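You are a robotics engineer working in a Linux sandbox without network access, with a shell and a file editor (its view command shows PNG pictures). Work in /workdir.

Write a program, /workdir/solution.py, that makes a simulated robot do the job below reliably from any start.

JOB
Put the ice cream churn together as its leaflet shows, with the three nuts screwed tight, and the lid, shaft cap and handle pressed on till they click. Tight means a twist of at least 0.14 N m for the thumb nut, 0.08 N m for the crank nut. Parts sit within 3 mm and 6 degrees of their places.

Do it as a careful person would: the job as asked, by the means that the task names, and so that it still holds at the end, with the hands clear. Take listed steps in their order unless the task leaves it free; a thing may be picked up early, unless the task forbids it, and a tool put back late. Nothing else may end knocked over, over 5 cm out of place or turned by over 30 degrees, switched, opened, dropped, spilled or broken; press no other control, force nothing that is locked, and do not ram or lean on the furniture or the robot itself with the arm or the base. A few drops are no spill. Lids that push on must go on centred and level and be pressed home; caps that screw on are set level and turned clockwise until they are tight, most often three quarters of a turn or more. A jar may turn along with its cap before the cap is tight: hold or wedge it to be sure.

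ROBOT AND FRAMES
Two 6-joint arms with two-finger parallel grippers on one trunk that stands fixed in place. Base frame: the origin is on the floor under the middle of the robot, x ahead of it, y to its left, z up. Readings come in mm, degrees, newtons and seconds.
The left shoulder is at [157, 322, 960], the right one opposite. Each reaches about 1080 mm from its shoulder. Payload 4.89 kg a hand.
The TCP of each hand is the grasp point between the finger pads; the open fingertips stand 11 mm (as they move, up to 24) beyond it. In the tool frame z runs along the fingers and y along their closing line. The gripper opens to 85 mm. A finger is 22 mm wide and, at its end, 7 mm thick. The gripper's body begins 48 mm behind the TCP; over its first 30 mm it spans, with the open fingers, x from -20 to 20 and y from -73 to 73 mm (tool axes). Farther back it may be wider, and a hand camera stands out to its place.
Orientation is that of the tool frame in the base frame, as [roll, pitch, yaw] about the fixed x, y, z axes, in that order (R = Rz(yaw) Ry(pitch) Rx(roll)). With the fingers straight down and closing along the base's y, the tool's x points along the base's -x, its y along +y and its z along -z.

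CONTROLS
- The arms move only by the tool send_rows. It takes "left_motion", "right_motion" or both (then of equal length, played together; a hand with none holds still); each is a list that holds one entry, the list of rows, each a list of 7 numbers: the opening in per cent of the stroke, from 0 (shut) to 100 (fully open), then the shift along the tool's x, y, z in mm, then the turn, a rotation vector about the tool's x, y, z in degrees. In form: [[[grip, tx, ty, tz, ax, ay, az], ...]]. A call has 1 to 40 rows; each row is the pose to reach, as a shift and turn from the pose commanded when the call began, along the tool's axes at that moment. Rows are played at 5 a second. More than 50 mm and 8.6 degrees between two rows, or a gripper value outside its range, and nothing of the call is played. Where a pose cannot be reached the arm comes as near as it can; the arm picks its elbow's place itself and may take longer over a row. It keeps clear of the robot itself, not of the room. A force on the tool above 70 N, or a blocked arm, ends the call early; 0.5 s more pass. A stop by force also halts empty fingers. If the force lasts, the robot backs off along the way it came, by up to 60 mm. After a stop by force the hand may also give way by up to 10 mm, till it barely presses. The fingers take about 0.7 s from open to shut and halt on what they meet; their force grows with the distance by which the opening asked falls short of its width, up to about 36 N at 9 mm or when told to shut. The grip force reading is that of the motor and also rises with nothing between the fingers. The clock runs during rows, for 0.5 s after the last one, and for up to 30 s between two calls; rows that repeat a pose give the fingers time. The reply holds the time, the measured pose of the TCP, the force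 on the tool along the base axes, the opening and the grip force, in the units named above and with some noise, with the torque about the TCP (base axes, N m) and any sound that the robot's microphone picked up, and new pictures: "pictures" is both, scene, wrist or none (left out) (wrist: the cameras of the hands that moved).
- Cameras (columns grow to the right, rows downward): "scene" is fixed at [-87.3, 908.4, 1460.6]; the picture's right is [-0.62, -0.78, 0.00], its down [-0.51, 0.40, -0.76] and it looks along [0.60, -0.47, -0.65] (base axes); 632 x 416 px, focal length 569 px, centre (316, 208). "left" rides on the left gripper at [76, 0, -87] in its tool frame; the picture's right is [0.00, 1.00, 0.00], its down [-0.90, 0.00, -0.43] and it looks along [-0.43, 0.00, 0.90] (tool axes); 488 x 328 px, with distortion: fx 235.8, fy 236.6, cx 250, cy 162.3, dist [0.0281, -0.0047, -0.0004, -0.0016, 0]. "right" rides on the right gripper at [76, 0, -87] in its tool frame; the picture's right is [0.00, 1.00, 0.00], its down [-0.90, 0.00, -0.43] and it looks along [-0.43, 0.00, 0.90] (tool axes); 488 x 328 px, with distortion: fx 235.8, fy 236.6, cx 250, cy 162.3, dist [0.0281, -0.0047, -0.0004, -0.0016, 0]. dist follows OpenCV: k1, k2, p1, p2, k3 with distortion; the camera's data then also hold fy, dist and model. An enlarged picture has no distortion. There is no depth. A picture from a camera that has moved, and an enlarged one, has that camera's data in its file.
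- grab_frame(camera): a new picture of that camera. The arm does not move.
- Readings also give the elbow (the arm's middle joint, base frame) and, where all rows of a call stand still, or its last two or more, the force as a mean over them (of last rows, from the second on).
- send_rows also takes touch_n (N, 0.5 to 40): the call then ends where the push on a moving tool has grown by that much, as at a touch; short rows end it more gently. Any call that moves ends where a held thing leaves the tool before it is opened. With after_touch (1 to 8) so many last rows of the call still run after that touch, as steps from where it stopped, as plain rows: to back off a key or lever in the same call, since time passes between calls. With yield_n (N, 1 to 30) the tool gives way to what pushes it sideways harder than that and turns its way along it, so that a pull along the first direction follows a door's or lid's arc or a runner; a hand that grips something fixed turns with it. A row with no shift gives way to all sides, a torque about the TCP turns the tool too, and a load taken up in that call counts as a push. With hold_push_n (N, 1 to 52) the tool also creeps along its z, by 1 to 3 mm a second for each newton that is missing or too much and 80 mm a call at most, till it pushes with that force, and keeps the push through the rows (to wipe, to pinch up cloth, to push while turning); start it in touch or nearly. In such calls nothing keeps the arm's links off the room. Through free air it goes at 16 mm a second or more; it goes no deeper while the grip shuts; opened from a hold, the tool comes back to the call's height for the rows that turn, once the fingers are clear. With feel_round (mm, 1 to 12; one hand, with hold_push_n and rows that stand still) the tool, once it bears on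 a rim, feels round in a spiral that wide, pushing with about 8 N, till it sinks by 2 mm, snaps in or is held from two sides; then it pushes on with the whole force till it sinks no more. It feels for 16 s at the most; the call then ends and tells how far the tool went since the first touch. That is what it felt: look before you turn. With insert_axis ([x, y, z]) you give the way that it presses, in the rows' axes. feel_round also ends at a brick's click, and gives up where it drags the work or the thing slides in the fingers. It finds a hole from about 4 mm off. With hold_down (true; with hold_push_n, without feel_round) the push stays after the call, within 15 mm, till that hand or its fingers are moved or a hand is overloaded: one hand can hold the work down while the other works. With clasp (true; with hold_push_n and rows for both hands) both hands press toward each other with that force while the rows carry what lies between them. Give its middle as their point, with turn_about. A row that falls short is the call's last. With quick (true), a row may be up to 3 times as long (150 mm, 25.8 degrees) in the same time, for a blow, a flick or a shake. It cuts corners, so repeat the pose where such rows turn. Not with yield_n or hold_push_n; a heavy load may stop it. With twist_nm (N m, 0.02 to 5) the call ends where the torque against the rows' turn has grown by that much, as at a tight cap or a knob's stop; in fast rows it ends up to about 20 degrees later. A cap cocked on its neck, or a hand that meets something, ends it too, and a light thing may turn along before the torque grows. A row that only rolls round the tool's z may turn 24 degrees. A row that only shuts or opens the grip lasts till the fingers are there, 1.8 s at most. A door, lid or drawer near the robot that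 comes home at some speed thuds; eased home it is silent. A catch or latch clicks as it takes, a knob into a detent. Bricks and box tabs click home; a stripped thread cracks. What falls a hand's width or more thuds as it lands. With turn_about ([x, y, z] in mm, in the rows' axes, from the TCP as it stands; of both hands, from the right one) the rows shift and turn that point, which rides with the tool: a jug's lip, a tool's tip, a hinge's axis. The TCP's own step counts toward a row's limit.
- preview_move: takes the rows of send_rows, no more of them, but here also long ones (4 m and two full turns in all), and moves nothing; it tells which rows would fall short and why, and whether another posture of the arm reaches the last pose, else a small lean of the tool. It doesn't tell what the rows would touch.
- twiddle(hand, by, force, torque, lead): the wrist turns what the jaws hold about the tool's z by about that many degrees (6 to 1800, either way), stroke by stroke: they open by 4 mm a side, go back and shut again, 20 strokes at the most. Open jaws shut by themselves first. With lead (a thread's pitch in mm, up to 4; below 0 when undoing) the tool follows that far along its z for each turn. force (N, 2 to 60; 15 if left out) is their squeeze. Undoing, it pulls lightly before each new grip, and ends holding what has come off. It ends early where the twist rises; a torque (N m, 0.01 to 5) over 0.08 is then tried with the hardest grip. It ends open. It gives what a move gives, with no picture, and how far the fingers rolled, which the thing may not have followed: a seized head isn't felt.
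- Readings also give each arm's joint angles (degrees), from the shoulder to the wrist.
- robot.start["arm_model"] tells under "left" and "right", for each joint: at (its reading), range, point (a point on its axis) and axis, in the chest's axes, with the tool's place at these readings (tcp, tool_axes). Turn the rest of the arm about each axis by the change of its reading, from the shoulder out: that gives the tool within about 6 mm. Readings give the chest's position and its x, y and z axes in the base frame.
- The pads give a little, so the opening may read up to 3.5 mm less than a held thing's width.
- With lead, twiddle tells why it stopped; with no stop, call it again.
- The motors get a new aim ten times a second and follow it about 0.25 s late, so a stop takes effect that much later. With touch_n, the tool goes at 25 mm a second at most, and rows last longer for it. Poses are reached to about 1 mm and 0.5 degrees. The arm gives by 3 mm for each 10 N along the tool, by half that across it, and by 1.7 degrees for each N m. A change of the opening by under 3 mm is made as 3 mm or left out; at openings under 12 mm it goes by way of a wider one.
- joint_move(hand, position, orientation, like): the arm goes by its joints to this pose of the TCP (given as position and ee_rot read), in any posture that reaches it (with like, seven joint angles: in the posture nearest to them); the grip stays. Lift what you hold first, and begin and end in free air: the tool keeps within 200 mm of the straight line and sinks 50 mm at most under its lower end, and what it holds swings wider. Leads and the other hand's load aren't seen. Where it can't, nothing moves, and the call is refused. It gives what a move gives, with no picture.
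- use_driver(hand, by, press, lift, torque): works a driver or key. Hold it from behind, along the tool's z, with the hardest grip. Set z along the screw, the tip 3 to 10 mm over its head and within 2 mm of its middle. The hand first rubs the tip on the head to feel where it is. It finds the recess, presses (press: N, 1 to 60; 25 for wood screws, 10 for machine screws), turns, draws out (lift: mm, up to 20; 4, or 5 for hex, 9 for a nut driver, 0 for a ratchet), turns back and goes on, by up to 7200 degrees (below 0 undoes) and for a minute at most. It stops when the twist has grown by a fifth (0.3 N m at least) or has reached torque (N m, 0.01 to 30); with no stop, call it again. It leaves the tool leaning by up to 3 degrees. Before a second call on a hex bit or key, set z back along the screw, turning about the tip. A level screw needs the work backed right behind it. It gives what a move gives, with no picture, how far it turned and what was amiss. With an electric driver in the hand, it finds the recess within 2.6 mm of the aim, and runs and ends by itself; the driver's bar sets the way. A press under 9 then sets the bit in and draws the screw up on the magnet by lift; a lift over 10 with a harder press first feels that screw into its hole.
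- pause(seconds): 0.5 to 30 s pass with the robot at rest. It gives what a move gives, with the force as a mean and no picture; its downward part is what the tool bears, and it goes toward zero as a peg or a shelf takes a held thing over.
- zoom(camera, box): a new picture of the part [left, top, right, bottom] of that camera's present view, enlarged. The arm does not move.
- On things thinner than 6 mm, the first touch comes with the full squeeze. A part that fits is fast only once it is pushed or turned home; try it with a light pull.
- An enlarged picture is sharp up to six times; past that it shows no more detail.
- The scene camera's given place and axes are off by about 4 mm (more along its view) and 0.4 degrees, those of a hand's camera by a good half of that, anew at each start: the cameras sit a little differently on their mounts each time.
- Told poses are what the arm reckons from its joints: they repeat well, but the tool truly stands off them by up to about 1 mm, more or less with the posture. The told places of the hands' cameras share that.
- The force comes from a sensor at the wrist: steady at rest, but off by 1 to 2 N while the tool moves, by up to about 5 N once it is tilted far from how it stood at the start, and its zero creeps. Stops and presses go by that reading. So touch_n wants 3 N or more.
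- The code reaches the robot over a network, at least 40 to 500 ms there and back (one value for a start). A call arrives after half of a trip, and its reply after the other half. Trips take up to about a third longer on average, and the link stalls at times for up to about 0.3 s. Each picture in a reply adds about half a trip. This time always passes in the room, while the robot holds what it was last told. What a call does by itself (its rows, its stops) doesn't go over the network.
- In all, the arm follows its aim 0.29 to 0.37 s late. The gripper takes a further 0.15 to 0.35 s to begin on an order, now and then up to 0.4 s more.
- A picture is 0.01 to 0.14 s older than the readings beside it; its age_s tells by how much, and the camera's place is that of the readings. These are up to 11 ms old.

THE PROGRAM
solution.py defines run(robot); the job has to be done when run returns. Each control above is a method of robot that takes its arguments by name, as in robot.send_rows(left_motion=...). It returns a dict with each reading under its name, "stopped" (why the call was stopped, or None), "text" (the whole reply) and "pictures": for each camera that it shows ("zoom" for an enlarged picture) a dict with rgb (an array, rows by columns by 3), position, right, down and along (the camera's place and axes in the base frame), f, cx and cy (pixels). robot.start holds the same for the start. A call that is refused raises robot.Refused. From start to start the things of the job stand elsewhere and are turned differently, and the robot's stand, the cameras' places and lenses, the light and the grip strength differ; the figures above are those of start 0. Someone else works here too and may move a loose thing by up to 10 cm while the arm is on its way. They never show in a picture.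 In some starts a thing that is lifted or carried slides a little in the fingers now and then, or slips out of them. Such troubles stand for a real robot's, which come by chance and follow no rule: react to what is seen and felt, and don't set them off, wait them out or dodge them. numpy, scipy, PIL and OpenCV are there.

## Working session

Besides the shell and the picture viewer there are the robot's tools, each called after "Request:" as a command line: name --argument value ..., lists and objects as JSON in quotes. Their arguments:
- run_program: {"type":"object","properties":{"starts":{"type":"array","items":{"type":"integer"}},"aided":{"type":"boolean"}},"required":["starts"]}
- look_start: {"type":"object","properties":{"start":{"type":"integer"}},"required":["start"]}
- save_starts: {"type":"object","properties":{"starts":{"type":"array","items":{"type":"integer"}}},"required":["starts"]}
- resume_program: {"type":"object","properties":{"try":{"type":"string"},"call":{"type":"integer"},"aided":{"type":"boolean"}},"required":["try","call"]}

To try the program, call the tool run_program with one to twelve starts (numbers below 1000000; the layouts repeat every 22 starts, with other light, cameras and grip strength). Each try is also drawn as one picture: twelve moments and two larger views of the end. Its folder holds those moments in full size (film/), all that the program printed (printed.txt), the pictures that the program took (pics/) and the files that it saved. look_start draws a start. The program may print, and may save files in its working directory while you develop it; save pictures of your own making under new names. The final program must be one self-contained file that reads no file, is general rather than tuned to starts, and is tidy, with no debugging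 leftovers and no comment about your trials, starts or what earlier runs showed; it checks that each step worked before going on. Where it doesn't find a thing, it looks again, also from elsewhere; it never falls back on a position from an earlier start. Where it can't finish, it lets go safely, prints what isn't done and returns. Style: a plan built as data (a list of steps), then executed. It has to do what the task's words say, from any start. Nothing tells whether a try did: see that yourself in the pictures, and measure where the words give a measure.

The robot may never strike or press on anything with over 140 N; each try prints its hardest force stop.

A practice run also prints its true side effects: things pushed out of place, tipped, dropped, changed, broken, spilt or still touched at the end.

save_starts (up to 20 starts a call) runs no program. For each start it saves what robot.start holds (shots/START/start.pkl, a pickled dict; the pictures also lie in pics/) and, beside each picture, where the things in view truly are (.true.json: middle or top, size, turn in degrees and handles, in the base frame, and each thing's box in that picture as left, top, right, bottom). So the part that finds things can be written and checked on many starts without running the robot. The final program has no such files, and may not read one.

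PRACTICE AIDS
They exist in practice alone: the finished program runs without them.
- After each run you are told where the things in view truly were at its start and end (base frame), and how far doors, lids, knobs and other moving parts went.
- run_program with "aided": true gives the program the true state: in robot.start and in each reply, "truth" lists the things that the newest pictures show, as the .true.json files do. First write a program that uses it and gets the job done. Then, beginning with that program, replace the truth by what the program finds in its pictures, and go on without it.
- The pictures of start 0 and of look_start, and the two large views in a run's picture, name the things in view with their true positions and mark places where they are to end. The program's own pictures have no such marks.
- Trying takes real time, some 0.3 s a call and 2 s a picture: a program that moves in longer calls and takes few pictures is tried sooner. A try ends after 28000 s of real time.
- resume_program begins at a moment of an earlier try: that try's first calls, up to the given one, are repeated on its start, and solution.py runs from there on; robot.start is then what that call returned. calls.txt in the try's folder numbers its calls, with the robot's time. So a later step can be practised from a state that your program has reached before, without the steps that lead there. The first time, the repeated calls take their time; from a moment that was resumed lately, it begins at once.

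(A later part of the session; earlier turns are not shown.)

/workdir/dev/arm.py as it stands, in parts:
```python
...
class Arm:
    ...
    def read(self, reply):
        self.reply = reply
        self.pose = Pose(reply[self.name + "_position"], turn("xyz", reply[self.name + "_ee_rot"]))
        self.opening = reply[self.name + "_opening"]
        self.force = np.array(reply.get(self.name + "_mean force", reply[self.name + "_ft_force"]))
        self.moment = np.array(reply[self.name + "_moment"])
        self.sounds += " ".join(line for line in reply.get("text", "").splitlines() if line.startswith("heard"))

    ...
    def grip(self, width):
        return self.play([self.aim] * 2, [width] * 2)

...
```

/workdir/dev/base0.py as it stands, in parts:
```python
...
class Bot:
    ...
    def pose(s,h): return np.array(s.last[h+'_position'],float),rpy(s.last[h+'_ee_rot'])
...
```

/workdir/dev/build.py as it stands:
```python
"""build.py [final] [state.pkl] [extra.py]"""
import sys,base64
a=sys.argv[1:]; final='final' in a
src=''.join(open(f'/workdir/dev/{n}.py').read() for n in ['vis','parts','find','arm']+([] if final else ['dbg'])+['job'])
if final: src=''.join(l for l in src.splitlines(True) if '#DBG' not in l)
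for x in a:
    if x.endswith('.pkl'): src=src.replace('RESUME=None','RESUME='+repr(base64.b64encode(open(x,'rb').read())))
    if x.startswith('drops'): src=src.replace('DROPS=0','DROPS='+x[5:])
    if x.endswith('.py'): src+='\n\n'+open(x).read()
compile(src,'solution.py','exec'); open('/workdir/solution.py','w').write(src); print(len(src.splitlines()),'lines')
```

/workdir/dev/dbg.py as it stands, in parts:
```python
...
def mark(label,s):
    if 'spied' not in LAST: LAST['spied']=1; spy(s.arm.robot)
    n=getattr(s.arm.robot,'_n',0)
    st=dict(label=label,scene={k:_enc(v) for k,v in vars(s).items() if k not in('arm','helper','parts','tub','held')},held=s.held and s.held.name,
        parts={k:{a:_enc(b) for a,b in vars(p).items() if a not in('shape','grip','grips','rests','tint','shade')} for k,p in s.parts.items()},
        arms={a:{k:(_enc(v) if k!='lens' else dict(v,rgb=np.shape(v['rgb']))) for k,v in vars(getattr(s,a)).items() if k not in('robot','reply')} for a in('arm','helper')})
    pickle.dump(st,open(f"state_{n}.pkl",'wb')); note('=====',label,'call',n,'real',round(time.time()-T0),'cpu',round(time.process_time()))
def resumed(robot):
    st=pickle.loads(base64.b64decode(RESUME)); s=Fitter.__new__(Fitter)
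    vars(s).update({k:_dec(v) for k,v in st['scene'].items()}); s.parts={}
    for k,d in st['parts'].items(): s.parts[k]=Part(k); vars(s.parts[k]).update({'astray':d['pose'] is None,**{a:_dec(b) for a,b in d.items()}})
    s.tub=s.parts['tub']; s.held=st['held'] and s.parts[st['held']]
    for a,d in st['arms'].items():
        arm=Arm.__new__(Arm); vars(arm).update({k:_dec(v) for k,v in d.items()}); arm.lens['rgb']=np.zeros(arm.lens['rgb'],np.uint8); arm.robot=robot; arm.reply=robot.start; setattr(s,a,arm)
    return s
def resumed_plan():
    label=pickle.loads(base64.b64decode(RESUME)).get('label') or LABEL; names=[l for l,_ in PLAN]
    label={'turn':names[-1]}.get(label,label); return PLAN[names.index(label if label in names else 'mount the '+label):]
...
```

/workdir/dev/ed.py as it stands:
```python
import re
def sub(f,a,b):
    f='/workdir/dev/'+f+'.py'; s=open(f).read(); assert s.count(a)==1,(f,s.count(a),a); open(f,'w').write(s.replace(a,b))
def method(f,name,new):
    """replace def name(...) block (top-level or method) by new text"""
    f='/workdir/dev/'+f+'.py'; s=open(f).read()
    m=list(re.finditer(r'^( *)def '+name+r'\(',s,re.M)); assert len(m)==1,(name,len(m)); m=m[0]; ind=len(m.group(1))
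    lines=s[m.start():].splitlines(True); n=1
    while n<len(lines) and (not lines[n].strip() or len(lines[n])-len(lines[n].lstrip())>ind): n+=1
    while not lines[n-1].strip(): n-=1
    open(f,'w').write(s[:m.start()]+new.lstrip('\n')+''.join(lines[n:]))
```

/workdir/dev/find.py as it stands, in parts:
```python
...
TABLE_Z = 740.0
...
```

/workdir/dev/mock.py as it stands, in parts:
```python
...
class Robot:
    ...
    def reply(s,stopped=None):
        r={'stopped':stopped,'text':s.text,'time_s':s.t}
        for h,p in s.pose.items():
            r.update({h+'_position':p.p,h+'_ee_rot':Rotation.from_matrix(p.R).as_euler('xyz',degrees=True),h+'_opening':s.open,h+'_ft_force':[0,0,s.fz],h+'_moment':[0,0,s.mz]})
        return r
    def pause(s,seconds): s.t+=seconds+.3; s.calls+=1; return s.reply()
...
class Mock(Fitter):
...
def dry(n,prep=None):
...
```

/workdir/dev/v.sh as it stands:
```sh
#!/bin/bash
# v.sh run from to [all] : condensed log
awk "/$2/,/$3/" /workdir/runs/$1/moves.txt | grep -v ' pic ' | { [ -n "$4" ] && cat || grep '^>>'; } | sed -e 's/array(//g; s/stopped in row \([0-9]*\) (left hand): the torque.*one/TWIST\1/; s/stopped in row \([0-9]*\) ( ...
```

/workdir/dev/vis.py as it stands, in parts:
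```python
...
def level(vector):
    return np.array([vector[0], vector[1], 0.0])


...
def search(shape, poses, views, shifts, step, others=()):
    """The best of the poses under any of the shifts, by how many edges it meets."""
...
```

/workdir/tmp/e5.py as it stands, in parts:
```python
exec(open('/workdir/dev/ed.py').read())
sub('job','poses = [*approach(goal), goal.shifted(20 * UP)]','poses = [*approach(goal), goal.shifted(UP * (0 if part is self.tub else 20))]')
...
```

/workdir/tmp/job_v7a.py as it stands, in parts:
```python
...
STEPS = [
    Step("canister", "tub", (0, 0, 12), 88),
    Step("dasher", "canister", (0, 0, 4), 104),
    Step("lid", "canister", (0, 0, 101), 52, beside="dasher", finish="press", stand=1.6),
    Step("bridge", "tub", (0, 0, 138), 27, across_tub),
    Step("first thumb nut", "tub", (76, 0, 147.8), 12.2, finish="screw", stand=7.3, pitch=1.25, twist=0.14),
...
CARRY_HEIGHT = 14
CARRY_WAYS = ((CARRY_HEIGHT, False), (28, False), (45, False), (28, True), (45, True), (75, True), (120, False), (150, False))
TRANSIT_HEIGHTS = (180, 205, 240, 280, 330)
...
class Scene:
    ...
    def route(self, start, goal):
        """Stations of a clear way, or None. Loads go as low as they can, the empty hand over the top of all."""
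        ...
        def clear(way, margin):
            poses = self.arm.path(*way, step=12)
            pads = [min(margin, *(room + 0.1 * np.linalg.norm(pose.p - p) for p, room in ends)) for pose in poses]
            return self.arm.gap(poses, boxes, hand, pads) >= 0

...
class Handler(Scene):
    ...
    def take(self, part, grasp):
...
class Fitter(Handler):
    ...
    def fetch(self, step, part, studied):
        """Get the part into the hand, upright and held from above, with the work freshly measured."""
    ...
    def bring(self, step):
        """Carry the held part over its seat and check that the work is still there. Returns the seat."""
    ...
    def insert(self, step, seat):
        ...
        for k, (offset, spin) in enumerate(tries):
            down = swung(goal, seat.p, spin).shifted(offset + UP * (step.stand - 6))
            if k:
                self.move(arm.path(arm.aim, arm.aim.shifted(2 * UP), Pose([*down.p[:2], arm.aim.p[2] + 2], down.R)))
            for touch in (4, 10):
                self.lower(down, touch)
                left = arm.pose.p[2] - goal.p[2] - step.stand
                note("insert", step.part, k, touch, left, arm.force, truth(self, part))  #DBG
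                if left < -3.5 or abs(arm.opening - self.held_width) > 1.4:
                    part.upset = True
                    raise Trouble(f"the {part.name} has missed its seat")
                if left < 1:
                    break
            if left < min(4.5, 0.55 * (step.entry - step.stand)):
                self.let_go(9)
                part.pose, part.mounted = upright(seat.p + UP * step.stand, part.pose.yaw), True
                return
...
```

Request:
run_program --starts '[105,107,110,111]'

```text
start 105: the program ran to its end; ended at 476 s after 280 calls; force stops 0; side effects: churn nut0 on the floor; picture: runs/026_start105/film.png
truly, at the start (base frame, mm): churn tub middle [630.0, 576.0, 820.0], turned 0.0 degrees; churn canister middle [705.0, 724.0, 794.0], turned -111.0 degrees; churn dasher middle [784.0, 910.0, 814.0], turned 124.0 degrees; gear bridge middle [495.0, 280.0, 770.0], turned 0.0 degrees; large gear middle [498.0, 728.0, 745.0], turned 117.0 degrees; small gear middle [575.0, 741.0, 760.0], turned 90.0 degrees; churn crank middle [656.0, 412.0, 753.0], turned -40.0 degrees; canister lid middle [473.0, 884.0, 751.0], turned -79.0 degrees; thumb nut middle [438.0, 712.0, 747.0], turned 3.0 degrees; thumb nut middle [426.0, 659.0, 747.0], turned -43.0 degrees; shaft cap middle [550.0, 810.0, 747.0], turned -18.0 degrees; crank nut middle [488.0, 576.0, 748.0], turned 152.0 degrees; crank handle middle [429.0, 545.0, 752.0], turned -125.0 degrees
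truly, at the end (base frame, mm): churn tub middle [630.0, 576.0, 820.0], turned 0.0 degrees; churn canister middle [630.0, 575.0, 806.0], turned -113.0 degrees; churn dasher middle [636.0, 577.0, 830.0], turned 106.0 degrees; gear bridge middle [630.0, 575.0, 908.0], turned -180.0 degrees; large gear middle [498.0, 728.0, 745.0], turned 117.0 degrees; small gear middle [575.0, 741.0, 760.0], turned 90.0 degrees; churn crank middle [656.0, 412.0, 753.0], turned -40.0 degrees; canister lid middle [630.0, 575.0, 864.0], turned -110.0 degrees; thumb nut middle [-289.0, 310.0, 10.0], turned -157.0 degrees; thumb nut middle [426.0, 659.0, 747.0], turned -43.0 degrees; shaft cap middle [550.0, 810.0, 747.0], turned -18.0 degrees; crank nut middle [488.0, 576.0, 748.0], turned 152.0 degrees; crank handle middle [429.0, 545.0, 752.0], turned -125.0 degrees
the first thumb nut slipped out of the fingers
Stopped: the first thumb nut is nowhere to be seen. Not done: mount the first thumb nut; mount the second thumb nut; mount the large gear; mount the shaft cap; mount the small gear; mount the crank; mount the crank nut; mount the handle; turn the crank to where the leaflet shows it.

start 107: the program ran to its end; ended at 1302 s after 629 calls; force stops 0; side effects: none; picture: runs/026_start107/film.png
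truly, at the start (base frame, mm): churn tub middle [621.0, -88.0, 820.0], turned 148.0 degrees; churn canister middle [796.0, 31.0, 794.0], turned -168.0 degrees; churn dasher middle [762.0, 333.0, 814.0], turned -50.0 degrees; gear bridge middle [548.0, 106.0, 770.0], turned -137.0 degrees; large gear middle [945.0, 158.0, 745.0], turned -111.0 degrees; small gear middle [630.0, 223.0, 760.0], turned 4.0 degrees; churn crank middle [549.0, -268.0, 753.0], turned 46.0 degrees; canister lid middle [748.0, 220.0, 751.0], turned -130.0 degrees; thumb nut middle [846.0, 190.0, 747.0], turned -157.0 degrees; thumb nut middle [889.0, 211.0, 747.0], turned 26.0 degrees; shaft cap middle [567.0, 52.0, 747.0], turned 57.0 degrees; crank nut middle [359.0, -119.0, 748.0], turned 64.0 degrees; crank handle middle [472.0, 115.0, 752.0], turned 134.0 degrees; churn leaflet middle [821.0, -194.0, 873.0], turned -135.0 degrees
truly, at the end (base frame, mm): churn tub middle [622.0, -86.0, 820.0], turned 151.0 degrees; churn canister middle [623.0, -86.0, 806.0], turned -174.0 degrees; churn dasher middle [620.0, -80.0, 831.0], turned -151.0 degrees; gear bridge middle [623.0, -86.0, 908.0], turned 150.0 degrees; large gear middle [624.0, -86.0, 893.0], turned 137.0 degrees; small gear middle [593.0, -69.0, 908.0], turned 146.0 degrees; churn crank middle [592.0, -37.0, 926.0], turned 91.0 degrees; canister lid middle [623.0, -86.0, 864.0], turned -158.0 degrees; thumb nut middle [689.0, -124.0, 895.0], turned 169.0 degrees; thumb nut middle [556.0, -49.0, 895.0], turned 5.0 degrees; shaft cap middle [624.0, -86.0, 905.0], turned -17.0 degrees; crank nut middle [593.0, -69.0, 937.0], turned 78.0 degrees; crank handle middle [592.0, -2.0, 939.0], turned -91.0 degrees; churn leaflet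 middle [821.0, -194.0, 873.0], turned -135.0 degrees
the canister slipped out of the fingers
The churn is put together.

start 110: the program ran to its end; ended at 1260 s after 619 calls; force stops 0; side effects: none; picture: runs/026_start110/film.png
truly, at the start (base frame, mm): churn tub middle [596.0, 285.0, 820.0], turned -115.0 degrees; churn canister middle [602.0, 532.0, 794.0], turned 4.0 degrees; churn dasher middle [705.0, 643.0, 814.0], turned 12.0 degrees; gear bridge middle [426.0, 439.0, 770.0], turned -105.0 degrees; large gear middle [491.0, 603.0, 745.0], turned -76.0 degrees; small gear middle [522.0, 443.0, 760.0], turned -133.0 degrees; churn crank middle [405.0, 94.0, 753.0], turned -148.0 degrees; canister lid middle [482.0, 711.0, 751.0], turned 81.0 degrees; thumb nut middle [675.0, 739.0, 747.0], turned 8.0 degrees; thumb nut middle [582.0, 416.0, 747.0], turned 84.0 degrees; shaft cap middle [376.0, 713.0, 747.0], turned -59.0 degrees; crank nut middle [558.0, 118.0, 748.0], turned 1.0 degrees; crank handle middle [463.0, 212.0, 752.0], turned -45.0 degrees
truly, at the end (base frame, mm): churn tub middle [597.0, 286.0, 820.0], turned -117.0 degrees; churn canister middle [596.0, 287.0, 806.0], turned -28.0 degrees; churn dasher middle [590.0, 283.0, 831.0], turned -57.0 degrees; gear bridge middle [596.0, 286.0, 908.0], turned -117.0 degrees; large gear middle [596.0, 287.0, 893.0], turned 170.0 degrees; small gear middle [580.0, 255.0, 908.0], turned -123.0 degrees; churn crank middle [548.0, 254.0, 926.0], turned -178.0 degrees; canister lid middle [596.0, 287.0, 864.0], turned 34.0 degrees; thumb nut middle [563.0, 218.0, 895.0], turned -61.0 degrees; thumb nut middle [630.0, 354.0, 895.0], turned 88.0 degrees; shaft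 cap middle [596.0, 287.0, 905.0], turned -163.0 degrees; crank nut middle [580.0, 255.0, 937.0], turned 14.0 degrees; crank handle middle [513.0, 252.0, 939.0], turned 164.0 degrees; churn leaflet middle [806.0, 385.0, 873.0], turned -90.0 degrees
the first thumb nut has missed its seat
the large gear slipped out of the fingers
The churn is put together.

start 111: the program ran to its end; ended at 1431 s after 704 calls; force stops 0; side effects: none; picture: runs/026_start111/film.png
truly, at the start (base frame, mm): churn tub middle [646.0, -77.0, 820.0], turned -32.0 degrees; churn canister middle [840.0, 47.0, 794.0], turned 128.0 degrees; churn dasher middle [744.0, 153.0, 814.0], turned 141.0 degrees; gear bridge middle [516.0, 61.0, 770.0], turned -131.0 degrees; large gear middle [774.0, 270.0, 745.0], turned 180.0 degrees; small gear middle [586.0, -223.0, 760.0], turned -146.0 degrees; churn crank middle [326.0, -160.0, 753.0], turned 115.0 degrees; canister lid middle [893.0, 143.0, 751.0], turned 41.0 degrees; thumb nut middle [968.0, 39.0, 747.0], turned 128.0 degrees; thumb nut middle [567.0, 34.0, 747.0], turned 177.0 degrees; shaft cap middle [644.0, 138.0, 747.0], turned -38.0 degrees; crank nut middle [460.0, -83.0, 748.0], turned 115.0 degrees; crank handle middle [422.0, -250.0, 752.0], turned 164.0 degrees; churn leaflet middle [807.0, -220.0, 873.0], turned -135.0 degrees; carton leaflet middle [966.0, -379.0, 873.0], turned 45.0 degrees
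truly, at the end (base frame, mm): churn tub middle [644.0, -77.0, 820.0], turned -34.0 degrees; churn canister middle [645.0, -77.0, 806.0], turned 109.0 degrees; churn dasher middle [653.0, -78.0, 830.0], turned 86.0 degrees; gear bridge middle [645.0, -77.0, 908.0], turned 145.0 degrees; large gear middle [646.0, -77.0, 893.0], turned 133.0 degrees; small gear middle [616.0, -57.0, 908.0], turned -40.0 degrees; churn crank middle [619.0, -25.0, 926.0], turned 84.0 degrees; canister lid middle [645.0, -77.0, 864.0], turned 26.0 degrees; thumb nut middle [707.0, -120.0, 895.0], turned 90.0 degrees; thumb nut middle [582.0, -34.0, 895.0], turned 161.0 degrees; shaft cap middle [646.0, -77.0, 905.0], turned -86.0 degrees; crank nut middle [616.0, -57.0, 937.0], turned 128.0 degrees; crank handle middle [623.0, 9.0, 939.0], turned 156.0 degrees; churn leaflet middle [807.0, -220.0, 873.0], turned -135.0 degrees
the large gear slipped out of the fingers
the crank slipped out of the fingers
The churn is put together.
```

```bash
cd /workdir; W=230 dev/v.sh 026_start105 'mount the first thumb' 'TROUBLE' all | cut -c1-230 | head -50
```

```text
===== mount the first thumb nut call 142 real 456 cpu 80
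# 143 t 276.6 l 1 p [630. 576.1 990.7] r 152 e [ 0.2 -0.1 -0.2] [ 0. -0.1 0. ] F [ 0.2 -0.1 0.4] M [-0.02 0.06 0.01] w 38.5 38.6 
# 144 t 280.3 l 14 {'quick': True} p [468.3 768.9 826.5] r 5 e [-0.4 -0.2 0.5] [0.1 0.3 0.1] F [ 0.2 -0.1 1. ] M [0. 0.03 0.01] w 38.5 38.6 
# 146 t 281.7 l 2 {'quick': True} p [436.4 713.2 825.9] r 6 e [ 0.2 0.4 -0.1] [-0.1 -0.2 0.1] F [ 0.3 -0.4 -0.3] M [0.05 0.06 0. ] w 38.5 38.6 
measure first thumb nut 0.74 [436.55 711.72 740.02] moved [ 0.3 -1.1 -0.74] -0.00 
colour 1.00
# 148 t 285.3 l 12 {'touch_n': 5} p [436.7 711.7 771. ] r 5 e [ 0.2 -0. 0.7] [-0.1 -0.2 -0.4] F [ 0. -0.7 0.9] M [0.09 0. 0.01] w 38.5 38.6 
# 149 t 287.1 l 2 p [436.7 711.6 770.9] r 5 e [ 0.2 -0.1 0.6] [-0.1 -0.2 -0.4] F [-0. -0.2 0.8] M [0.05 0.01 0.01] w 0 20.3 
take first thumb nut 20.30 [-0.03 0.3 0.64] 0 
# 150 t 288.3 l 2 p [436.6 711.4 784.9] r 5 e [ 0.1 -0.3 0.6] [-0.1 -0.2 -0.4] F [0. 0.1 0. ] M [-0.02 -0.01 -0.01] w 0 20.3 
hold first thumb nut (0.26, [-0.01, 0.01, 0.11]), [0.01, 0.08, 0. ])) (0.67, [-0.71, -0.04, -0.49]), [0.04, 0.3 , 0. ]))
# 152 t 291.2 l 31 {'quick': True} p [488.6 710. 814.9] r 3 e [-1.1 -0.1 -0.5] [0.4 0.3 0.5] F [-0.2 -0.5 1. ] M [ 0.05 -0.05 0.01] w 0 0 heard: thud | stop5 the held thing left the tool; the commanded pose is now the measured one
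# 153 t 292.4 l 0 wait p [488.6 710. 814.9] r 3 e [-1.1 -0.1 -0.5] [0.4 0.2 0.6] F [ 0.1 -0.2 0.7] M [0.07 0.02 0. ] w 0 0 heard: thud
TROUBLE the first thumb nut slipped out of the fingers
```

```bash
cd /workdir; W=200 dev/v.sh 026_start110 'mount the first thumb' 'sweep' all | head -90
```

```text
===== mount the first thumb nut call 140 real 469 cpu 80
# 141 t 278.6 l 1 p [594.4 285. 991.1] r 65 e [-0.5 -0.5 0.1] [-0.1 0. -0. ] F [ 0.2 -0.1 0.3] M [0.01 0.05 0.01] w 38.5 38.7 
# 142 t 281.4 l 10 {'quick': True} p [626.3 455. 832.7] r -32 e [-0.2 -0.6 0. ] [ 0.2 0. -0. ] F [ 0.4 -0.5 0.6] M [0.06 0.09 0.02] w 38.5 38.7 
# 144 t 282.9 l 2 {'quick': True} p [580.1 416.6 827.8] r -30 e [0.3 0.2 0.1] [-0.4 -0.1 -0. ] F [ 0.3 -0.4 0.4] M [0.06 0.05 0.03] w 38.5 38.7 
measure first thumb nut 0.50 [580.45 416.86 740.9 ] -0.00 0.00 moved [ 0.66 0.49 -1.52] 0.00 
colour 1.00
# 146 t 286.8 l 13 {'touch_n': 5} p [580.1 416.5 771. ] r -29 e [-0.3 -0.4 -0.1] [ 0.2 0. -0. ] F [0.1 0.2 0.8] M [-0.03 0.03 0.02] w 38.5 38.7 
# 147 t 288.6 l 2 p [580. 416.5 771. ] r -29 e [-0.4 -0.4 -0.1] [ 0.2 0.1 -0. ] F [0.2 0.1 0.9] M [0.01 0.02 0.02] w 0 20.7 
take first thumb nut 20.70 [-0.44 0.36 -0.14] 0 
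# 148 t 289.8 l 2 p [580.1 416.5 784.8] r -29 e [-0.3 -0.4 -0.3] [ 0.2 0.1 -0. ] F [ 0.3 -0.4 -0.4] M [0.04 0.06 0.03] w 0 20.7 
hold first thumb nut (0.57, [-0.51, 0.1 , 0.02]), [0.04, 0.22, 0. ])) (0.63, [-0.92, 0.16, 0.76]), [-0. , 1.2, 0. ]))
# 150 t 294.5 l 14 {'quick': True} p [624. 354.7 944.3] r -22 e [-0.5 0.3 0.5] [-0.2 -0. 0. ] F [-0.1 -0.3 -0.1] M [0.03 0. 0.02] w 0 20.7 
bring 0.83 [-0.07 0.14 -0.12] -0.50 
hold first thumb nut (0.64, [-0.17, 0.03, 0.25]), [-0.03, 0.11, -0. ])) (0.65, [-0.46, 0.05, 0.77]), [0. , 0.53, 0. ]))
# 153 t 296.3 l 1 p [624.9 353.9 940.7] r -22 e [ 0.6 -0.5 -0.3] [-0.1 0.1 0. ] F [ 0.2 -0.5 0.4] M [0.05 0.05 0.03] w 0 20.7 
# 154 t 297.3 l 1 p [624.4 355. 934.6] r -22 e [0.1 0.6 0.6] [-0.1 0. 0. ] F [ 0.2 -0.6 0.2] M [0.08 0.05 0.03] w 0 20.7 
# 155 t 298.8 l 7 {'touch_n': 4} p [623.7 354.6 930.6] r -22 e [-0.7 -0.2 0.1] [ 0.4 -0.3 0. ] F [ 0.4 -0.4 0.3] M [0.02 0.02 0.01] w 0 20.7 stop4 touch
insert first thumb nut 0 4 5.48 [ 0.4 -0.4 0.3] 
# 156 t 300.3 l 5 {'touch_n': 10} p [624.5 354.4 926.3] r -22 e [ 0.2 -0.3 -0.1] [ 0.4 -0.3 0. ] F [ 0.3 -0.4 1.2] M [0.01 0.02 0.04] w 0 19.2 stop4 touch
insert first thumb nut 0 10 1.18 [ 0.3 -0.4 1.2] 
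TROUBLE the first thumb nut has missed its seat
# 157 t 301.6 l 2 p [623.9 354.4 940.2] r -22 e [-0.4 -0.3 -0.2] [ 0.4 -0.2 0. ] F [0.5 0.1 0.2] M [-0.03 0.08 0.02] w 0 19.2 
# 158 t 308 l 22 {'quick': True} p [636.4 505.1 784. ] r -17 e [ 0.1 -0.1 -0.3] [-0.1 0. -0.1] F [ 0.3 -0.6 0.2] M [0.07 0.07 0.03] w 0 19.2 
hold first thumb nut (0.17, [ 0.01, -0.06, 0.11]), [ 0.02, -0.05, 0. ])) (0.62, [-1.44, 0.03, 0.65]), [-0.1 , 0.27, 0. ]))
# 160 t 310.8 l 8 {'touch_n': 4.0} p [635.2 504.7 771. ] r -17 e [-0. -0.4 -0. ] [-0. 0.2 -0.1] F [ 0.2 -0.2 0.3] M [0.03 0.03 0.04] w 0 19.2 stop8 touch
# 161 t 312.6 l 2 p [635.3 504.8 771.1] r -17 e [ 0.1 -0.3 0.1] [-0. 0.2 -0.1] F [ 0.1 -0.1 0.5] M [-0.01 0.01 0.02] w 38.7 38.7 
# 162 t 314.2 l 4 p [634.6 504.9 826.5] r -17 e [-0.6 0.2 0.4] [ 0. -0.1 0. ] F [ 0.4 -0.5 0.1] M [0.06 0.07 0. ] w 38.7 38.7 
# 163 t 319.9 l 5 {'quick': True} p [690.8 359.6 953.7] r -2 e [ 0.5 -0.3 0.1] [ 0.1 -0.1 -0.1] F [ 0.1 -0.3 0.1] M [0.04 0.03 0.01] w 38.7 38.7 
# 166 t 321.8 l 2 {'quick': True} p [624.9 354.9 953.3] r -2 e [-0.6 0.6 -0.3] [-0.3 -0.1 0.5] F [ 0.2 -0.9 0.7] M [0.12 0.06 0. ] w 38.7 38.7 
measure tub 0.79 [594.95 288.74 739.59] 66.06 0.01 moved [ 0.88 3.63 -0.07] 0.46 
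# 169 t 332.5 l 5 {'quick': True} p [699.8 527.4 825.9] r -1 e [ 1.2 -0.3 0.7] [ 0.2 0.2 -0.1] F [-0.3 0.1 0.4] M [-0.03 -0.01 0.01] w 38.7 38.7 
# 171 t 334 l 2 {'quick': True} p [636.8 505.5 824.7] r -2 e [-0.7 -0. -0.5] [ 0. -0.3 -0.1] F [ 0.9 -0.3 0.5] M [0.03 0.14 0.03] w 38.7 38.7 
measure first thumb nut 0.55 [637.14 505.7 739.84] 20.00 0.00 moved [-0.37 0.2 -0.11] -0.00 
colour 1.00
countersink 0.23 0.26
# 173 t 337.7 l 12 {'touch_n': 5} p [637.4 505.9 770.6] r -2 e [0.3 0.2 0.5] [-0.1 0.5 -0.2] F [ 0.5 -0.3 0.6] M [0.03 0.09 0.05] w 38.7 38.7 
# 174 t 339.3 l 2 p [637.4 505.9 770.6] r -2 e [0.3 0.2 0.5] [-0.1 0.5 -0.2] F [0.2 0. 0.9] M [0. 0.09 0.03] w 0 20.7 
take first thumb nut 20.70 [ 0.04 -0.15 0.52] 0 
# 175 t 340.5 l 2 p [637.3 505.7 784.3] r -2 e [ 0.2 -0. 0.2] [-0.1 0.5 -0.2] F [ 0.3 -0.3 -0.1] M [0.02 0.07 0.02] w 0 20.7 
hold first thumb nut (0.7, [-0.44, 0.14, -0.37]), [-0.05, 0.13, -0. ])) (0.7, [-0.42, 0.15, -0.41]), [0.02, 0.36, 0. ]))
# 177 t 345.6 l 17 {'quick': True} p [625.4 358.4 943.8] r -7 e [-0.2 0.4 -0.2] [-0.1 -0.2 0.2] F [ 0.4 -0.4 0.2] M [0.05 0.07 0.03] w 0 20.7 
bring 0.85 [ 0.1 -0.17 -0.02] 0.06 
hold first thumb nut (0.69, [ 0. , -0.01, -0.12]), [0.01, 0.02, 0. ])) (0.68, [ 0.06, -0.01, -0.17]), [ 0. , 0.14, -0. ]))
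# 180 t 347.4 l 1 p [625.6 358.5 941.7] r -7 e [-0. 0.4 0.8] [-0.1 -0.2 0.2] F [0.1 0. 0.1] M [-0.02 0.05 0.03] w 0 20.7 
# 181 t 348.4 l 1 p [625.7 357. 933.1] r -8 e [ 0.1 -1.1 -0.8] [-0.1 -0.2 -0.3] F [ 0.4 -0.4 0.4] M [0.06 0.06 0.01] w 0 20.7 
# 182 t 350 l 6 {'touch_n': 4} p [625.8 357.8 927.7] r -8 e [0.1 0.4 0.1] [-0. 0. -0.1] F [-0.9 -0.1 0.2] M [0.06 0.14 0.01] w 0 19.5 stop4 touch
insert first thumb nut 0 4 2.74 [-0.9 -0.1 0.2] 
# 183 t 351.8 l 4 {'touch_n': 10} p [625.6 358. 925.6] r -8 e [-0. 0.4 -0. ] [ 0.2 0.2 -0.1] F [ 0.5 -0.7 1.1] M [0.05 0.08 0.03] w 0 19.5 stop4 touch
insert first thumb nut 0 10 0.64 [ 0.5 -0.7 1.1] 
# 184 t 353.4 l 2 p [625.6 358. 925.6] r -8 e [-0. 0.4 -0. ] [ 0.2 0.2 -0.1] F [ 0.4 -0.4 0.6] M [0.05 0.05 0.04] w 29.7 29.7 
sweep -165 165 7.30
```

```bash
cd /workdir; cat > tmp/t6.py <<'E'
import glob,re,collections
res=collections.defaultdict(list)
for f in sorted(glob.glob('runs/02[0-9]_*/moves.txt')):
    L=open(f).read().splitlines(); take=None
    for i,l in enumerate(L):
        m=re.match(r'>> take (.*?) ([\d.]+) \[',l)
        if m: take=(m.group(1),float(m.group(2)))
        m=re.match(r'>> insert (.*?) (\d+) (\d+) (-?[\d.]+)',l)
        if m and take and not L[i+1].startswith('# ') is None:
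            w=re.search(r' w [\d.]+ ([\d.]+)',L[i-1])
            if not w: continue
            d=float(w.group(1))-take[1]
            if abs(d)>.6: res[m.group(1).replace('first ','').replace('second ','')].append((f[5:17],round(take[1],1),round(d,1),float(m.group(4)),'T' if 'TROUBLE' in L[i+1] else ''))
for k,v in res.items():
    print(k)
    for x in v: print('   ',x)
E
python3 tmp/t6.py | head -70; grep -h '>> take.*thumb nut' runs/02[4-6]_*/moves.txt | awk '{print $6}' | sort | uniq -c
```

```text
canister
    ('020_start44/', 70.4, -0.9, 0.4, '')
    ('022_start12/', 71.0, -0.7, 0.81, '')
small gear
    ('020_start46/', 16.4, -1.2, 39.63, '')
    ('020_start46/', 16.4, -1.2, 14.33, '')
    ('020_start46/', 16.4, -1.2, 14.33, '')
    ('020_start46/', 16.4, -1.2, 14.33, '')
    ('020_start46/', 16.4, -1.2, 10.23, '')
    ('020_start46/', 16.4, -1.2, 10.33, '')
    ('020_start46/', 16.4, -1.2, 10.83, '')
    ('020_start46/', 16.4, -1.2, 10.83, '')
    ('020_start46/', 16.4, -1.2, 8.63, '')
    ('020_start46/', 16.4, -1.2, 0.33, '')
thumb nut
    ('020_start53/', 20.0, -0.8, 4.36, '')
    ('020_start53/', 20.0, -0.8, 5.26, '')
    ('020_start53/', 20.0, -0.8, 5.26, '')
    ('020_start53/', 20.0, -0.8, 4.56, '')
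    ('020_start53/', 20.4, -0.8, 0.2, '')
    ('021_start53/', 20.8, -1.2, 0.08, '')
    ('024_start11/', 20.4, -0.7, -4.84, 'T')
    ('024_start11/', 19.7, -0.7, 4.71, '')
    ('024_start11/', 19.7, -0.7, 5.01, '')
    ('024_start11/', 19.7, -0.7, 3.71, '')
    ('024_start11/', 19.7, -0.7, 2.91, '')
    ('024_start11/', 19.7, -0.7, -4.79, 'T')
    ('024_start5/m', 20.4, -0.7, -6.12, 'T')
    ('025_start107', 20.8, -1.3, 1.21, '')
    ('025_start107', 20.8, -1.3, 1.21, '')
    ('025_start108', 20.5, -0.9, 0.89, '')
    ('025_start109', 20.4, -0.8, -0.04, '')
    ('025_start110', 20.7, -1.2, 0.78, '')
    ('025_start110', 20.7, -1.2, 3.54, '')
    ('025_start110', 20.7, -1.2, 0.14, '')
    ('026_start107', 20.3, -0.8, 1.05, '')
    ('026_start107', 20.3, -0.8, 1.05, '')
    ('026_start110', 20.7, -1.5, 1.18, 'T')
    ('026_start110', 20.7, -1.2, 2.74, '')
    ('026_start110', 20.7, -1.2, 0.64, '')
    ('026_start110', 20.7, -1.2, 0.6, '')
large gear
    ('026_start110', 48.9, -0.6, -2.35, '')
     11 19.00
      4 19.20
      1 19.50
      7 19.60
      4 19.70
      3 20.30
      5 20.40
      1 20.50
     16 20.70
      9 20.80
```

```bash
cd /workdir; cat tmp/t3.py; python3 tmp/t3.py | cut -c1-220; cat runs/026_start105/calls.txt | sed -n 148,156p | cut -c1-300; ls runs/026_start105 | grep -v 'fit_\|state_' | head -20
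```

```text
import glob,re,numpy as np
for f in sorted(glob.glob('/workdir/runs/0[12]*/moves.txt')):
    L=open(f).read().split('\n'); run=f.split('/')[-2]
    for i,l in enumerate(L):
        m=re.match(r'>> TROUBLE the (.*) slipped out',l)
        if not m: continue
        prev=[k for k in range(max(0,i-6),i) if L[k].startswith('#') and 'wait' not in L[k]]
        if not prev: continue
        forced=any('DROP' in x for x in L[i-6:i]); s=L[prev[-1]]
        p=np.array(re.search(r' p \[(.*?)\]',s)[1].split(),float); row=re.search(r'in row (\d+)',s); n=s.split()[5]
        res=''
        for x in L[i+1:i+400]:
            mm=re.match(r'>> scrutinise '+m[1]+r' (\S+) \d \[(.*?)\] (\S+)',x)
            if mm and float(mm[1])>.4:
                q=np.array(mm[2].split(),float); res=f'-> {np.linalg.norm((q-p)[:2]):.0f}mm z{q[2]-740:.0f} tilt{float(mm[3]):.0f}'; break
            if x.startswith('>> =====') or 'FAILED' in x: res='LOST?'; break
        else: res='LOST?'
        print('forced ' if forced else 'NATURAL',run,m[1],f'tcp z{p[2]-740:.0f}',res)
NATURAL 017_start4 bridge tcp z213 LOST?
NATURAL 017_start7 canister tcp z285 LOST?
forced  022_start0 canister tcp z287 -> 52mm z121 tilt71
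forced  022_start0 dasher tcp z270 -> 2mm z75 tilt0
forced  022_start0 lid tcp z202 -> 105mm z17 tilt8
forced  022_start0 bridge tcp z150 -> 4mm z30 tilt0
forced  022_start0 first thumb nut tcp z204 -> 1mm z8 tilt0
forced  022_start0 second thumb nut tcp z204 LOST?
forced  022_start12 canister tcp z170 -> 109mm z35 tilt90
forced  022_start12 dasher tcp z270 -> 24mm z18 tilt90
forced  022_start16 canister tcp z285 -> 17mm z54 tilt0
forced  022_start16 dasher tcp z316 -> 222mm z18 tilt90
forced  022_start16 lid tcp z215 -> 104mm z12 tilt176
forced  022_start3 canister tcp z219 -> 74mm z36 tilt90
forced  022_start3 dasher tcp z270 -> 95mm z18 tilt90
forced  022_start3 lid tcp z200 -> 1mm z12 tilt0
forced  022_start3 bridge tcp z205 -> 111mm z30 tilt0
forced  022_start3 first thumb nut tcp z105 -> 54mm z7 tilt1
forced  022_start3 second thumb nut tcp z100 LOST?
forced  024_start10 dasher tcp z268 LOST?
forced  024_start11 lid tcp z202 -> 23mm z12 tilt0
forced  024_start11 bridge tcp z205 -> 1mm z30 tilt0
forced  024_start11 second thumb nut tcp z204 -> 347mm z7 tilt0
forced  024_start11 large gear tcp z146 -> 3mm z5 tilt0
forced  024_start11 large gear tcp z264 -> 19mm z5 tilt0
forced  024_start11 shaft cap tcp z230 -> 196mm z10 tilt86
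forced  024_start11 small gear tcp z164 -> 1mm z20 tilt0
forced  024_start11 small gear tcp z165 -> 1mm z20 tilt0
forced  024_start11 crank tcp z140 -> 21mm z8 tilt170
forced  024_start11 crank tcp z240 -> 180mm z13 tilt0
forced  024_start11 crank nut tcp z239 -> 113mm z10 tilt86
forced  024_start11 crank nut tcp z152 -> 6mm z8 tilt0
forced  024_start11 handle tcp z197 -> 127mm z13 tilt88
forced  024_start5 first thumb nut tcp z124 -> 1mm z7 tilt1
forced  024_start5 large gear tcp z148 -> 2mm z5 tilt0
forced  024_start5 large gear tcp z202 -> 114mm z25 tilt90
forced  024_start5 shaft cap tcp z206 LOST?
forced  024_start5 small gear tcp z164 -> 11mm z20 tilt0
forced  024_start5 crank tcp z85 -> 21mm z14 tilt0
forced  024_start5 crank tcp z238 -> 189mm z12 tilt90
forced  024_start5 crank nut tcp z194 -> 65mm z11 tilt85
forced  024_start5 crank nut tcp z195 -> 116mm z11 tilt86
forced  024_start8 lid tcp z216 -> 8mm z11 tilt0
forced  024_start8 first thumb nut tcp z204 -> 37mm z7 tilt1
forced  024_start8 large gear tcp z91 -> 4mm z5 tilt0
forced  024_start8 shaft cap tcp z193 -> 7mm z7 tilt0
forced  024_start8 shaft cap tcp z150 -> 50mm z7 tilt179
forced  024_start8 small gear tcp z164 -> 51mm z12 tilt101
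NATURAL 025_start105 dasher tcp z269 LOST?
NATURAL 025_start107 first thumb nut tcp z211 -> 102mm z7 tilt1
NATURAL 025_start107 crank nut tcp z147 LOST?
NATURAL 025_start110 canister tcp z285 -> 101mm z35 tilt91
NATURAL 025_start110 bridge tcp z205 -> 177mm z30 tilt0
NATURAL 025_start111 canister tcp z146 LOST?
NATURAL 025_start111 crank tcp z257 -> 35mm z14 tilt0
NATURAL 026_start105 first thumb nut tcp z75 LOST?
NATURAL 026_start107 canister tcp z146 -> 34mm z54 tilt0
NATURAL 026_start110 large gear tcp z203 -> 10mm z5 tilt0
NATURAL 026_start111 large gear tcp z202 -> 51mm z5 tilt0
NATURAL 026_start111 crank tcp z55 -> 15mm z14 tilt0
148 287.1 s send_rows
149 288.3 s send_rows
150 288.4 s zoom
151 291.2 s send_rows
152 292.4 s pause
153 294.4 s send_rows
154 296.2 s send_rows
155 296.4 s zoom
156 296.6 s zoom
calls.txt
film
film.png
keep_0164_wide.pkl
keep_0179_wide.pkl
keep_0189_tub.pkl
keep_0195_close.pkl
keep_0201_close.pkl
keep_0207_close.pkl
keep_0222_wide.pkl
keep_0242_wide.pkl
keep_0252_tub.pkl
keep_0258_close.pkl
keep_0264_close.pkl
keep_0270_close.pkl
keep_0280_wide.pkl
moves.txt
pics
printed.txt
solution.py
```

```bash
cd /workdir; cat > dev/x_soft.py <<'E'
def run(robot):
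    f=resumed(robot); mark('x',f); step=[s for s in STEPS if s.part in resumed_plan()[0][0]][0]; part=f.parts[step.part]
    if SOFT:
        _g=f.arm.grip
        f.arm.grip=lambda w: _g(w or part.grip.width-SOFT)
    try:
        f.fetch(step,part,step.onto=='tub'); print('grip force',f.arm.reply['left_gripper_force'],f.arm.opening); f.bring(step); print('no slip')
    except Trouble as e: print(e, f.arm.pose.p, f.arm.sounds)
    robot.pause(seconds=3)
E
echo SOFT=0 > tmp/s0.py; echo SOFT=3.5 > tmp/s1.py; python3 dev/build.py runs/026_start105/state_142.pkl tmp/s0.py dev/x_soft.py
```

```text
2393 lines
```

Request:
resume_program --try "026_start105" --call 142

```text
start 105: the program ran to its end; ended at 301 s after 12 calls; force stops 0; side effects: none; picture: runs/027_start105/film.png
truly, at the start (base frame, mm): churn tub middle [630.0, 576.0, 820.0], turned 0.0 degrees; churn canister middle [705.0, 724.0, 794.0], turned -111.0 degrees; churn dasher middle [784.0, 910.0, 814.0], turned 124.0 degrees; gear bridge middle [495.0, 280.0, 770.0], turned 0.0 degrees; large gear middle [498.0, 728.0, 745.0], turned 117.0 degrees; small gear middle [575.0, 741.0, 760.0], turned 90.0 degrees; churn crank middle [656.0, 412.0, 753.0], turned -40.0 degrees; canister lid middle [473.0, 884.0, 751.0], turned -79.0 degrees; thumb nut middle [438.0, 712.0, 747.0], turned 3.0 degrees; thumb nut middle [426.0, 659.0, 747.0], turned -43.0 degrees; shaft cap middle [550.0, 810.0, 747.0], turned -18.0 degrees; crank nut middle [488.0, 576.0, 748.0], turned 152.0 degrees; crank handle middle [429.0, 545.0, 752.0], turned -125.0 degrees
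truly, at the end (base frame, mm): churn tub middle [630.0, 576.0, 820.0], turned 0.0 degrees; churn canister middle [630.0, 575.0, 806.0], turned -113.0 degrees; churn dasher middle [636.0, 577.0, 830.0], turned 106.0 degrees; gear bridge middle [630.0, 575.0, 908.0], turned -180.0 degrees; large gear middle [498.0, 728.0, 745.0], turned 117.0 degrees; small gear middle [575.0, 741.0, 760.0], turned 90.0 degrees; churn crank middle [656.0, 412.0, 753.0], turned -40.0 degrees; canister lid middle [630.0, 575.0, 864.0], turned -110.0 degrees; thumb nut middle [490.0, 681.0, 750.0], turned 62.0 degrees; thumb nut middle [426.0, 659.0, 747.0], turned -43.0 degrees; shaft cap middle [550.0, 810.0, 747.0], turned -18.0 degrees; crank nut middle [488.0, 576.0, 748.0], turned 152.0 degrees; crank handle middle [429.0, 545.0, 752.0], turned -125.0 degrees; churn leaflet middle [877.0, 615.0, 873.0], turned -90.0 degrees
grip force 25.6 20.3
the first thumb nut slipped out of the fingers [480.6 710.4 815. ]
```

```bash
cd /workdir; python3 dev/build.py runs/026_start105/state_142.pkl tmp/s1.py dev/x_soft.py
```

```text
2393 lines
```

Request:
resume_program --try "026_start105" --call 142

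```text
start 105: the program ran to its end; ended at 306 s after 13 calls; force stops 0; side effects: churn nut0 is still touched; picture: runs/028_start105/film.png
truly, at the start (base frame, mm): churn tub middle [630.0, 576.0, 820.0], turned 0.0 degrees; churn canister middle [705.0, 724.0, 794.0], turned -111.0 degrees; churn dasher middle [784.0, 910.0, 814.0], turned 124.0 degrees; gear bridge middle [495.0, 280.0, 770.0], turned 0.0 degrees; large gear middle [498.0, 728.0, 745.0], turned 117.0 degrees; small gear middle [575.0, 741.0, 760.0], turned 90.0 degrees; churn crank middle [656.0, 412.0, 753.0], turned -40.0 degrees; canister lid middle [473.0, 884.0, 751.0], turned -79.0 degrees; thumb nut middle [438.0, 712.0, 747.0], turned 3.0 degrees; thumb nut middle [426.0, 659.0, 747.0], turned -43.0 degrees; shaft cap middle [550.0, 810.0, 747.0], turned -18.0 degrees; crank nut middle [488.0, 576.0, 748.0], turned 152.0 degrees; crank handle middle [429.0, 545.0, 752.0], turned -125.0 degrees
truly, at the end (base frame, mm): churn tub middle [630.0, 576.0, 820.0], turned 0.0 degrees; churn canister middle [630.0, 575.0, 806.0], turned -113.0 degrees; churn dasher middle [636.0, 577.0, 830.0], turned 106.0 degrees; gear bridge middle [630.0, 575.0, 908.0], turned -180.0 degrees; large gear middle [498.0, 728.0, 745.0], turned 117.0 degrees; small gear middle [575.0, 741.0, 760.0], turned 90.0 degrees; churn crank middle [656.0, 412.0, 753.0], turned -40.0 degrees; canister lid middle [630.0, 575.0, 864.0], turned -110.0 degrees; thumb nut middle [706.0, 577.0, 921.0], turned -28.0 degrees; thumb nut middle [426.0, 659.0, 747.0], turned -43.0 degrees; shaft cap middle [550.0, 810.0, 747.0], turned -18.0 degrees; crank nut middle [488.0, 576.0, 748.0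], turned 152.0 degrees; crank handle middle [429.0, 545.0, 752.0], turned -125.0 degrees; churn leaflet middle [877.0, 615.0, 873.0], turned -90.0 degrees; carton leaflet middle [1101.0, 615.0, 873.0], turned 90.0 degrees
grip force 17.6 20.3
no slip
```

```bash
cd /workdir; cut -c1-220 runs/028_start105/moves.txt | tail -12
```

```text
>> colour 1.00
# 7 t 289.9 l 12 {'touch_n': 5} p [436.8 712.7 771.1] r 6 e [0.3 0.9 0.7] [-0.1 -0.3 -0. ] F [0.1 0.  0.6] M [0.   0.01 0.  ] w 38.5 38.6 
# 8 t 291.4 l 2  p [436.7 712.7 771.1] r 6 e [0.2 0.9 0.7] [-0.1 -0.3 -0. ] F [-0.  -0.1  0.6] M [ 0.01 -0.05  0.01] w 17.0 20.3 
>> take first thumb nut 20.30 [ 0.9  -0.08  0.73] 0 
# 9 t 292.7 l 2  p [436.3 712.5 784.5] r 6 e [-0.2  0.7  0.1] [-0.1 -0.3 -0. ] F [-0.4  0.   0.1] M [ 0.   -0.06 -0.01] w 17.0 20.3 
>> hold first thumb nut (0.22, array([-0.09,  0.02,  0.1 ]), array([-0.01,  0.14, -0.  ])) (0.68, array([-0.65, -0.04, -0.46]), array([0.06, 0.71, 0.  ]))
>>   pic 2
# 11 t 301.2 l 31 {'quick': True} p [705.7 577.  944.4] r 5 e [ 0.2 -0.3  0.1] [0.1 0.1 0.1] F [-0.3  0.6 -0.3] M [-0.07 -0.04  0.  ] w 17.0 20.3 
>> bring 0.68 [-0.03 -0.23  0.05] 0.04 
>>   pic 3
>> hold first thumb nut (0.64, array([-0.08, -0.05,  0.07]), array([ 0.11, -0.13,  0.  ])) (0.64, array([-0.22, -0.04,  0.3 ]), array([ 0.1 , -0.14,  0.  ]))
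>>   pic 4
```

```bash
cd /workdir; rm dev/x_soft.py tmp/s0.py tmp/s1.py
cat > tmp/e.py <<'E'
exec(open('/workdir/dev/ed.py').read())
sub('job','if left < -3.5 or abs(arm.opening - self.held_width) > 1.4:','if left < -3.5 or abs(arm.opening - self.held_width) > 2.2:')
sub('job','CARRY_WAYS = ((CARRY_HEIGHT, False), (28, False), (45, False), (28, True), (45, True), (75, True), (120, False), (150, False))',
 'CARRY_WAYS = ((CARRY_HEIGHT, True), (28, True), (42, True), (55, True), (75, True), (120, False), (150, False))')
E
python3 tmp/e.py; python3 dev/build.py
cat > tmp/t7.py <<'E'
import sys
exec(open('/workdir/dev/mock.py').read())
_go=Mock.go; H=[]
def go(s,*goals):
    if s.held:
        way=s.route(s.arm.aim,goals[0]); foot=lambda p:(p@s.hold)(s.held.shape.corners)[:,2].min()-TABLE_Z
        H.append((s.held.name[:9],round(max(map(foot,way))),round(sum(np.linalg.norm(level(b.p-a.p)) for a,b in zip(way,way[1:]))),round(np.linalg.norm(level(way[0].p-way[-1].p)))))
    _go(s,*goals)
Mock.go=go
for n in sys.argv[1:]:
    H.clear(); dry(int(n)); print(' '.join('%s:h%d,%d/%d'%h for h in H))
E
(python3 tmp/t7.py 17 0 > tmp/m1.txt & python3 tmp/t7.py 5 12 > tmp/m2.txt; wait); cat tmp/m1.txt tmp/m2.txt
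```

```text
2379 lines
17 OK t726 calls342 pics148 carry7722 high1838 rise2341 cpu83 ['sw330', 'sw135', 'up1:crank:2s', 'up1:crank nut:13s', 'sw330', 'handle/42'] [630. 576.]
canister:h14,44/44 dasher:h14,229/229 lid:h14,392/271 bridge:h14,184/184 first thu:h42,559/369 second th:h75,232/209 large gea:h28,317/173 shaft cap:h14,184/155 small gea:h14,74/74 crank:h212,0/0 crank nut:h212,448/0 handle:h28,176/145 handle:h55,434/314
0 OK t730 calls349 pics152 carry8211 high1731 rise2321 cpu76 ['first thumb nut/30', 'sw135', 'up1:second thumb nut:0s', 'sw330', 'sw330', 'handle/42'] [596. 285.]
canister:h14,99/99 dasher:h14,355/221 lid:h55,369/369 bridge:h14,114/114 first thu:h14,90/90 first thu:h55,591/508 second th:h174,0/0 large gea:h14,219/219 shaft cap:h14,378/378 small gea:h14,61/61 crank:h14,367/307 crank nut:h42,405/285 handle:h28,50/50 handle:h14,335/300
5 OK t768 calls361 pics156 carry10969 high1983 rise2598 cpu100 ['canister/10', 'dasher/20', 'sw130', 'sw330', 'sw330', 'handle/42'] [775.  55.]
canister:h75,673/514 canister:h55,747/482 dasher:h80,707/636 dasher:h28,565/482 lid:h14,105/105 bridge:h28,337/300 first thu:h75,451/424 second th:h75,387/331 large gea:h14,128/128 shaft cap:h28,326/286 small gea:h14,292/212 crank:h14,25/25 crank nut:h14,236/236 handle:h28,21/21 handle:h55,462/363
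12 OK t748 calls361 pics156 carry9422 high1653 rise2491 cpu97 ['sw130', 'sw330', 'large gear/10', 'shaft cap/30', 'up1:crank:0s', 'sw330', 'handle/42'] [724.  82.]
canister:h75,309/269 dasher:h42,610/439 lid:h75,511/417 bridge:h55,518/321 first thu:h75,630/321 second th:h28,411/296 large gea:h14,136/136 large gea:h14,79/79 shaft cap:h14,220/220 shaft cap:h14,79/79 small gea:h14,359/230 crank:h212,0/0 crank nut:h14,238/238 handle:h28,51/51 handle:h14,233/210
```

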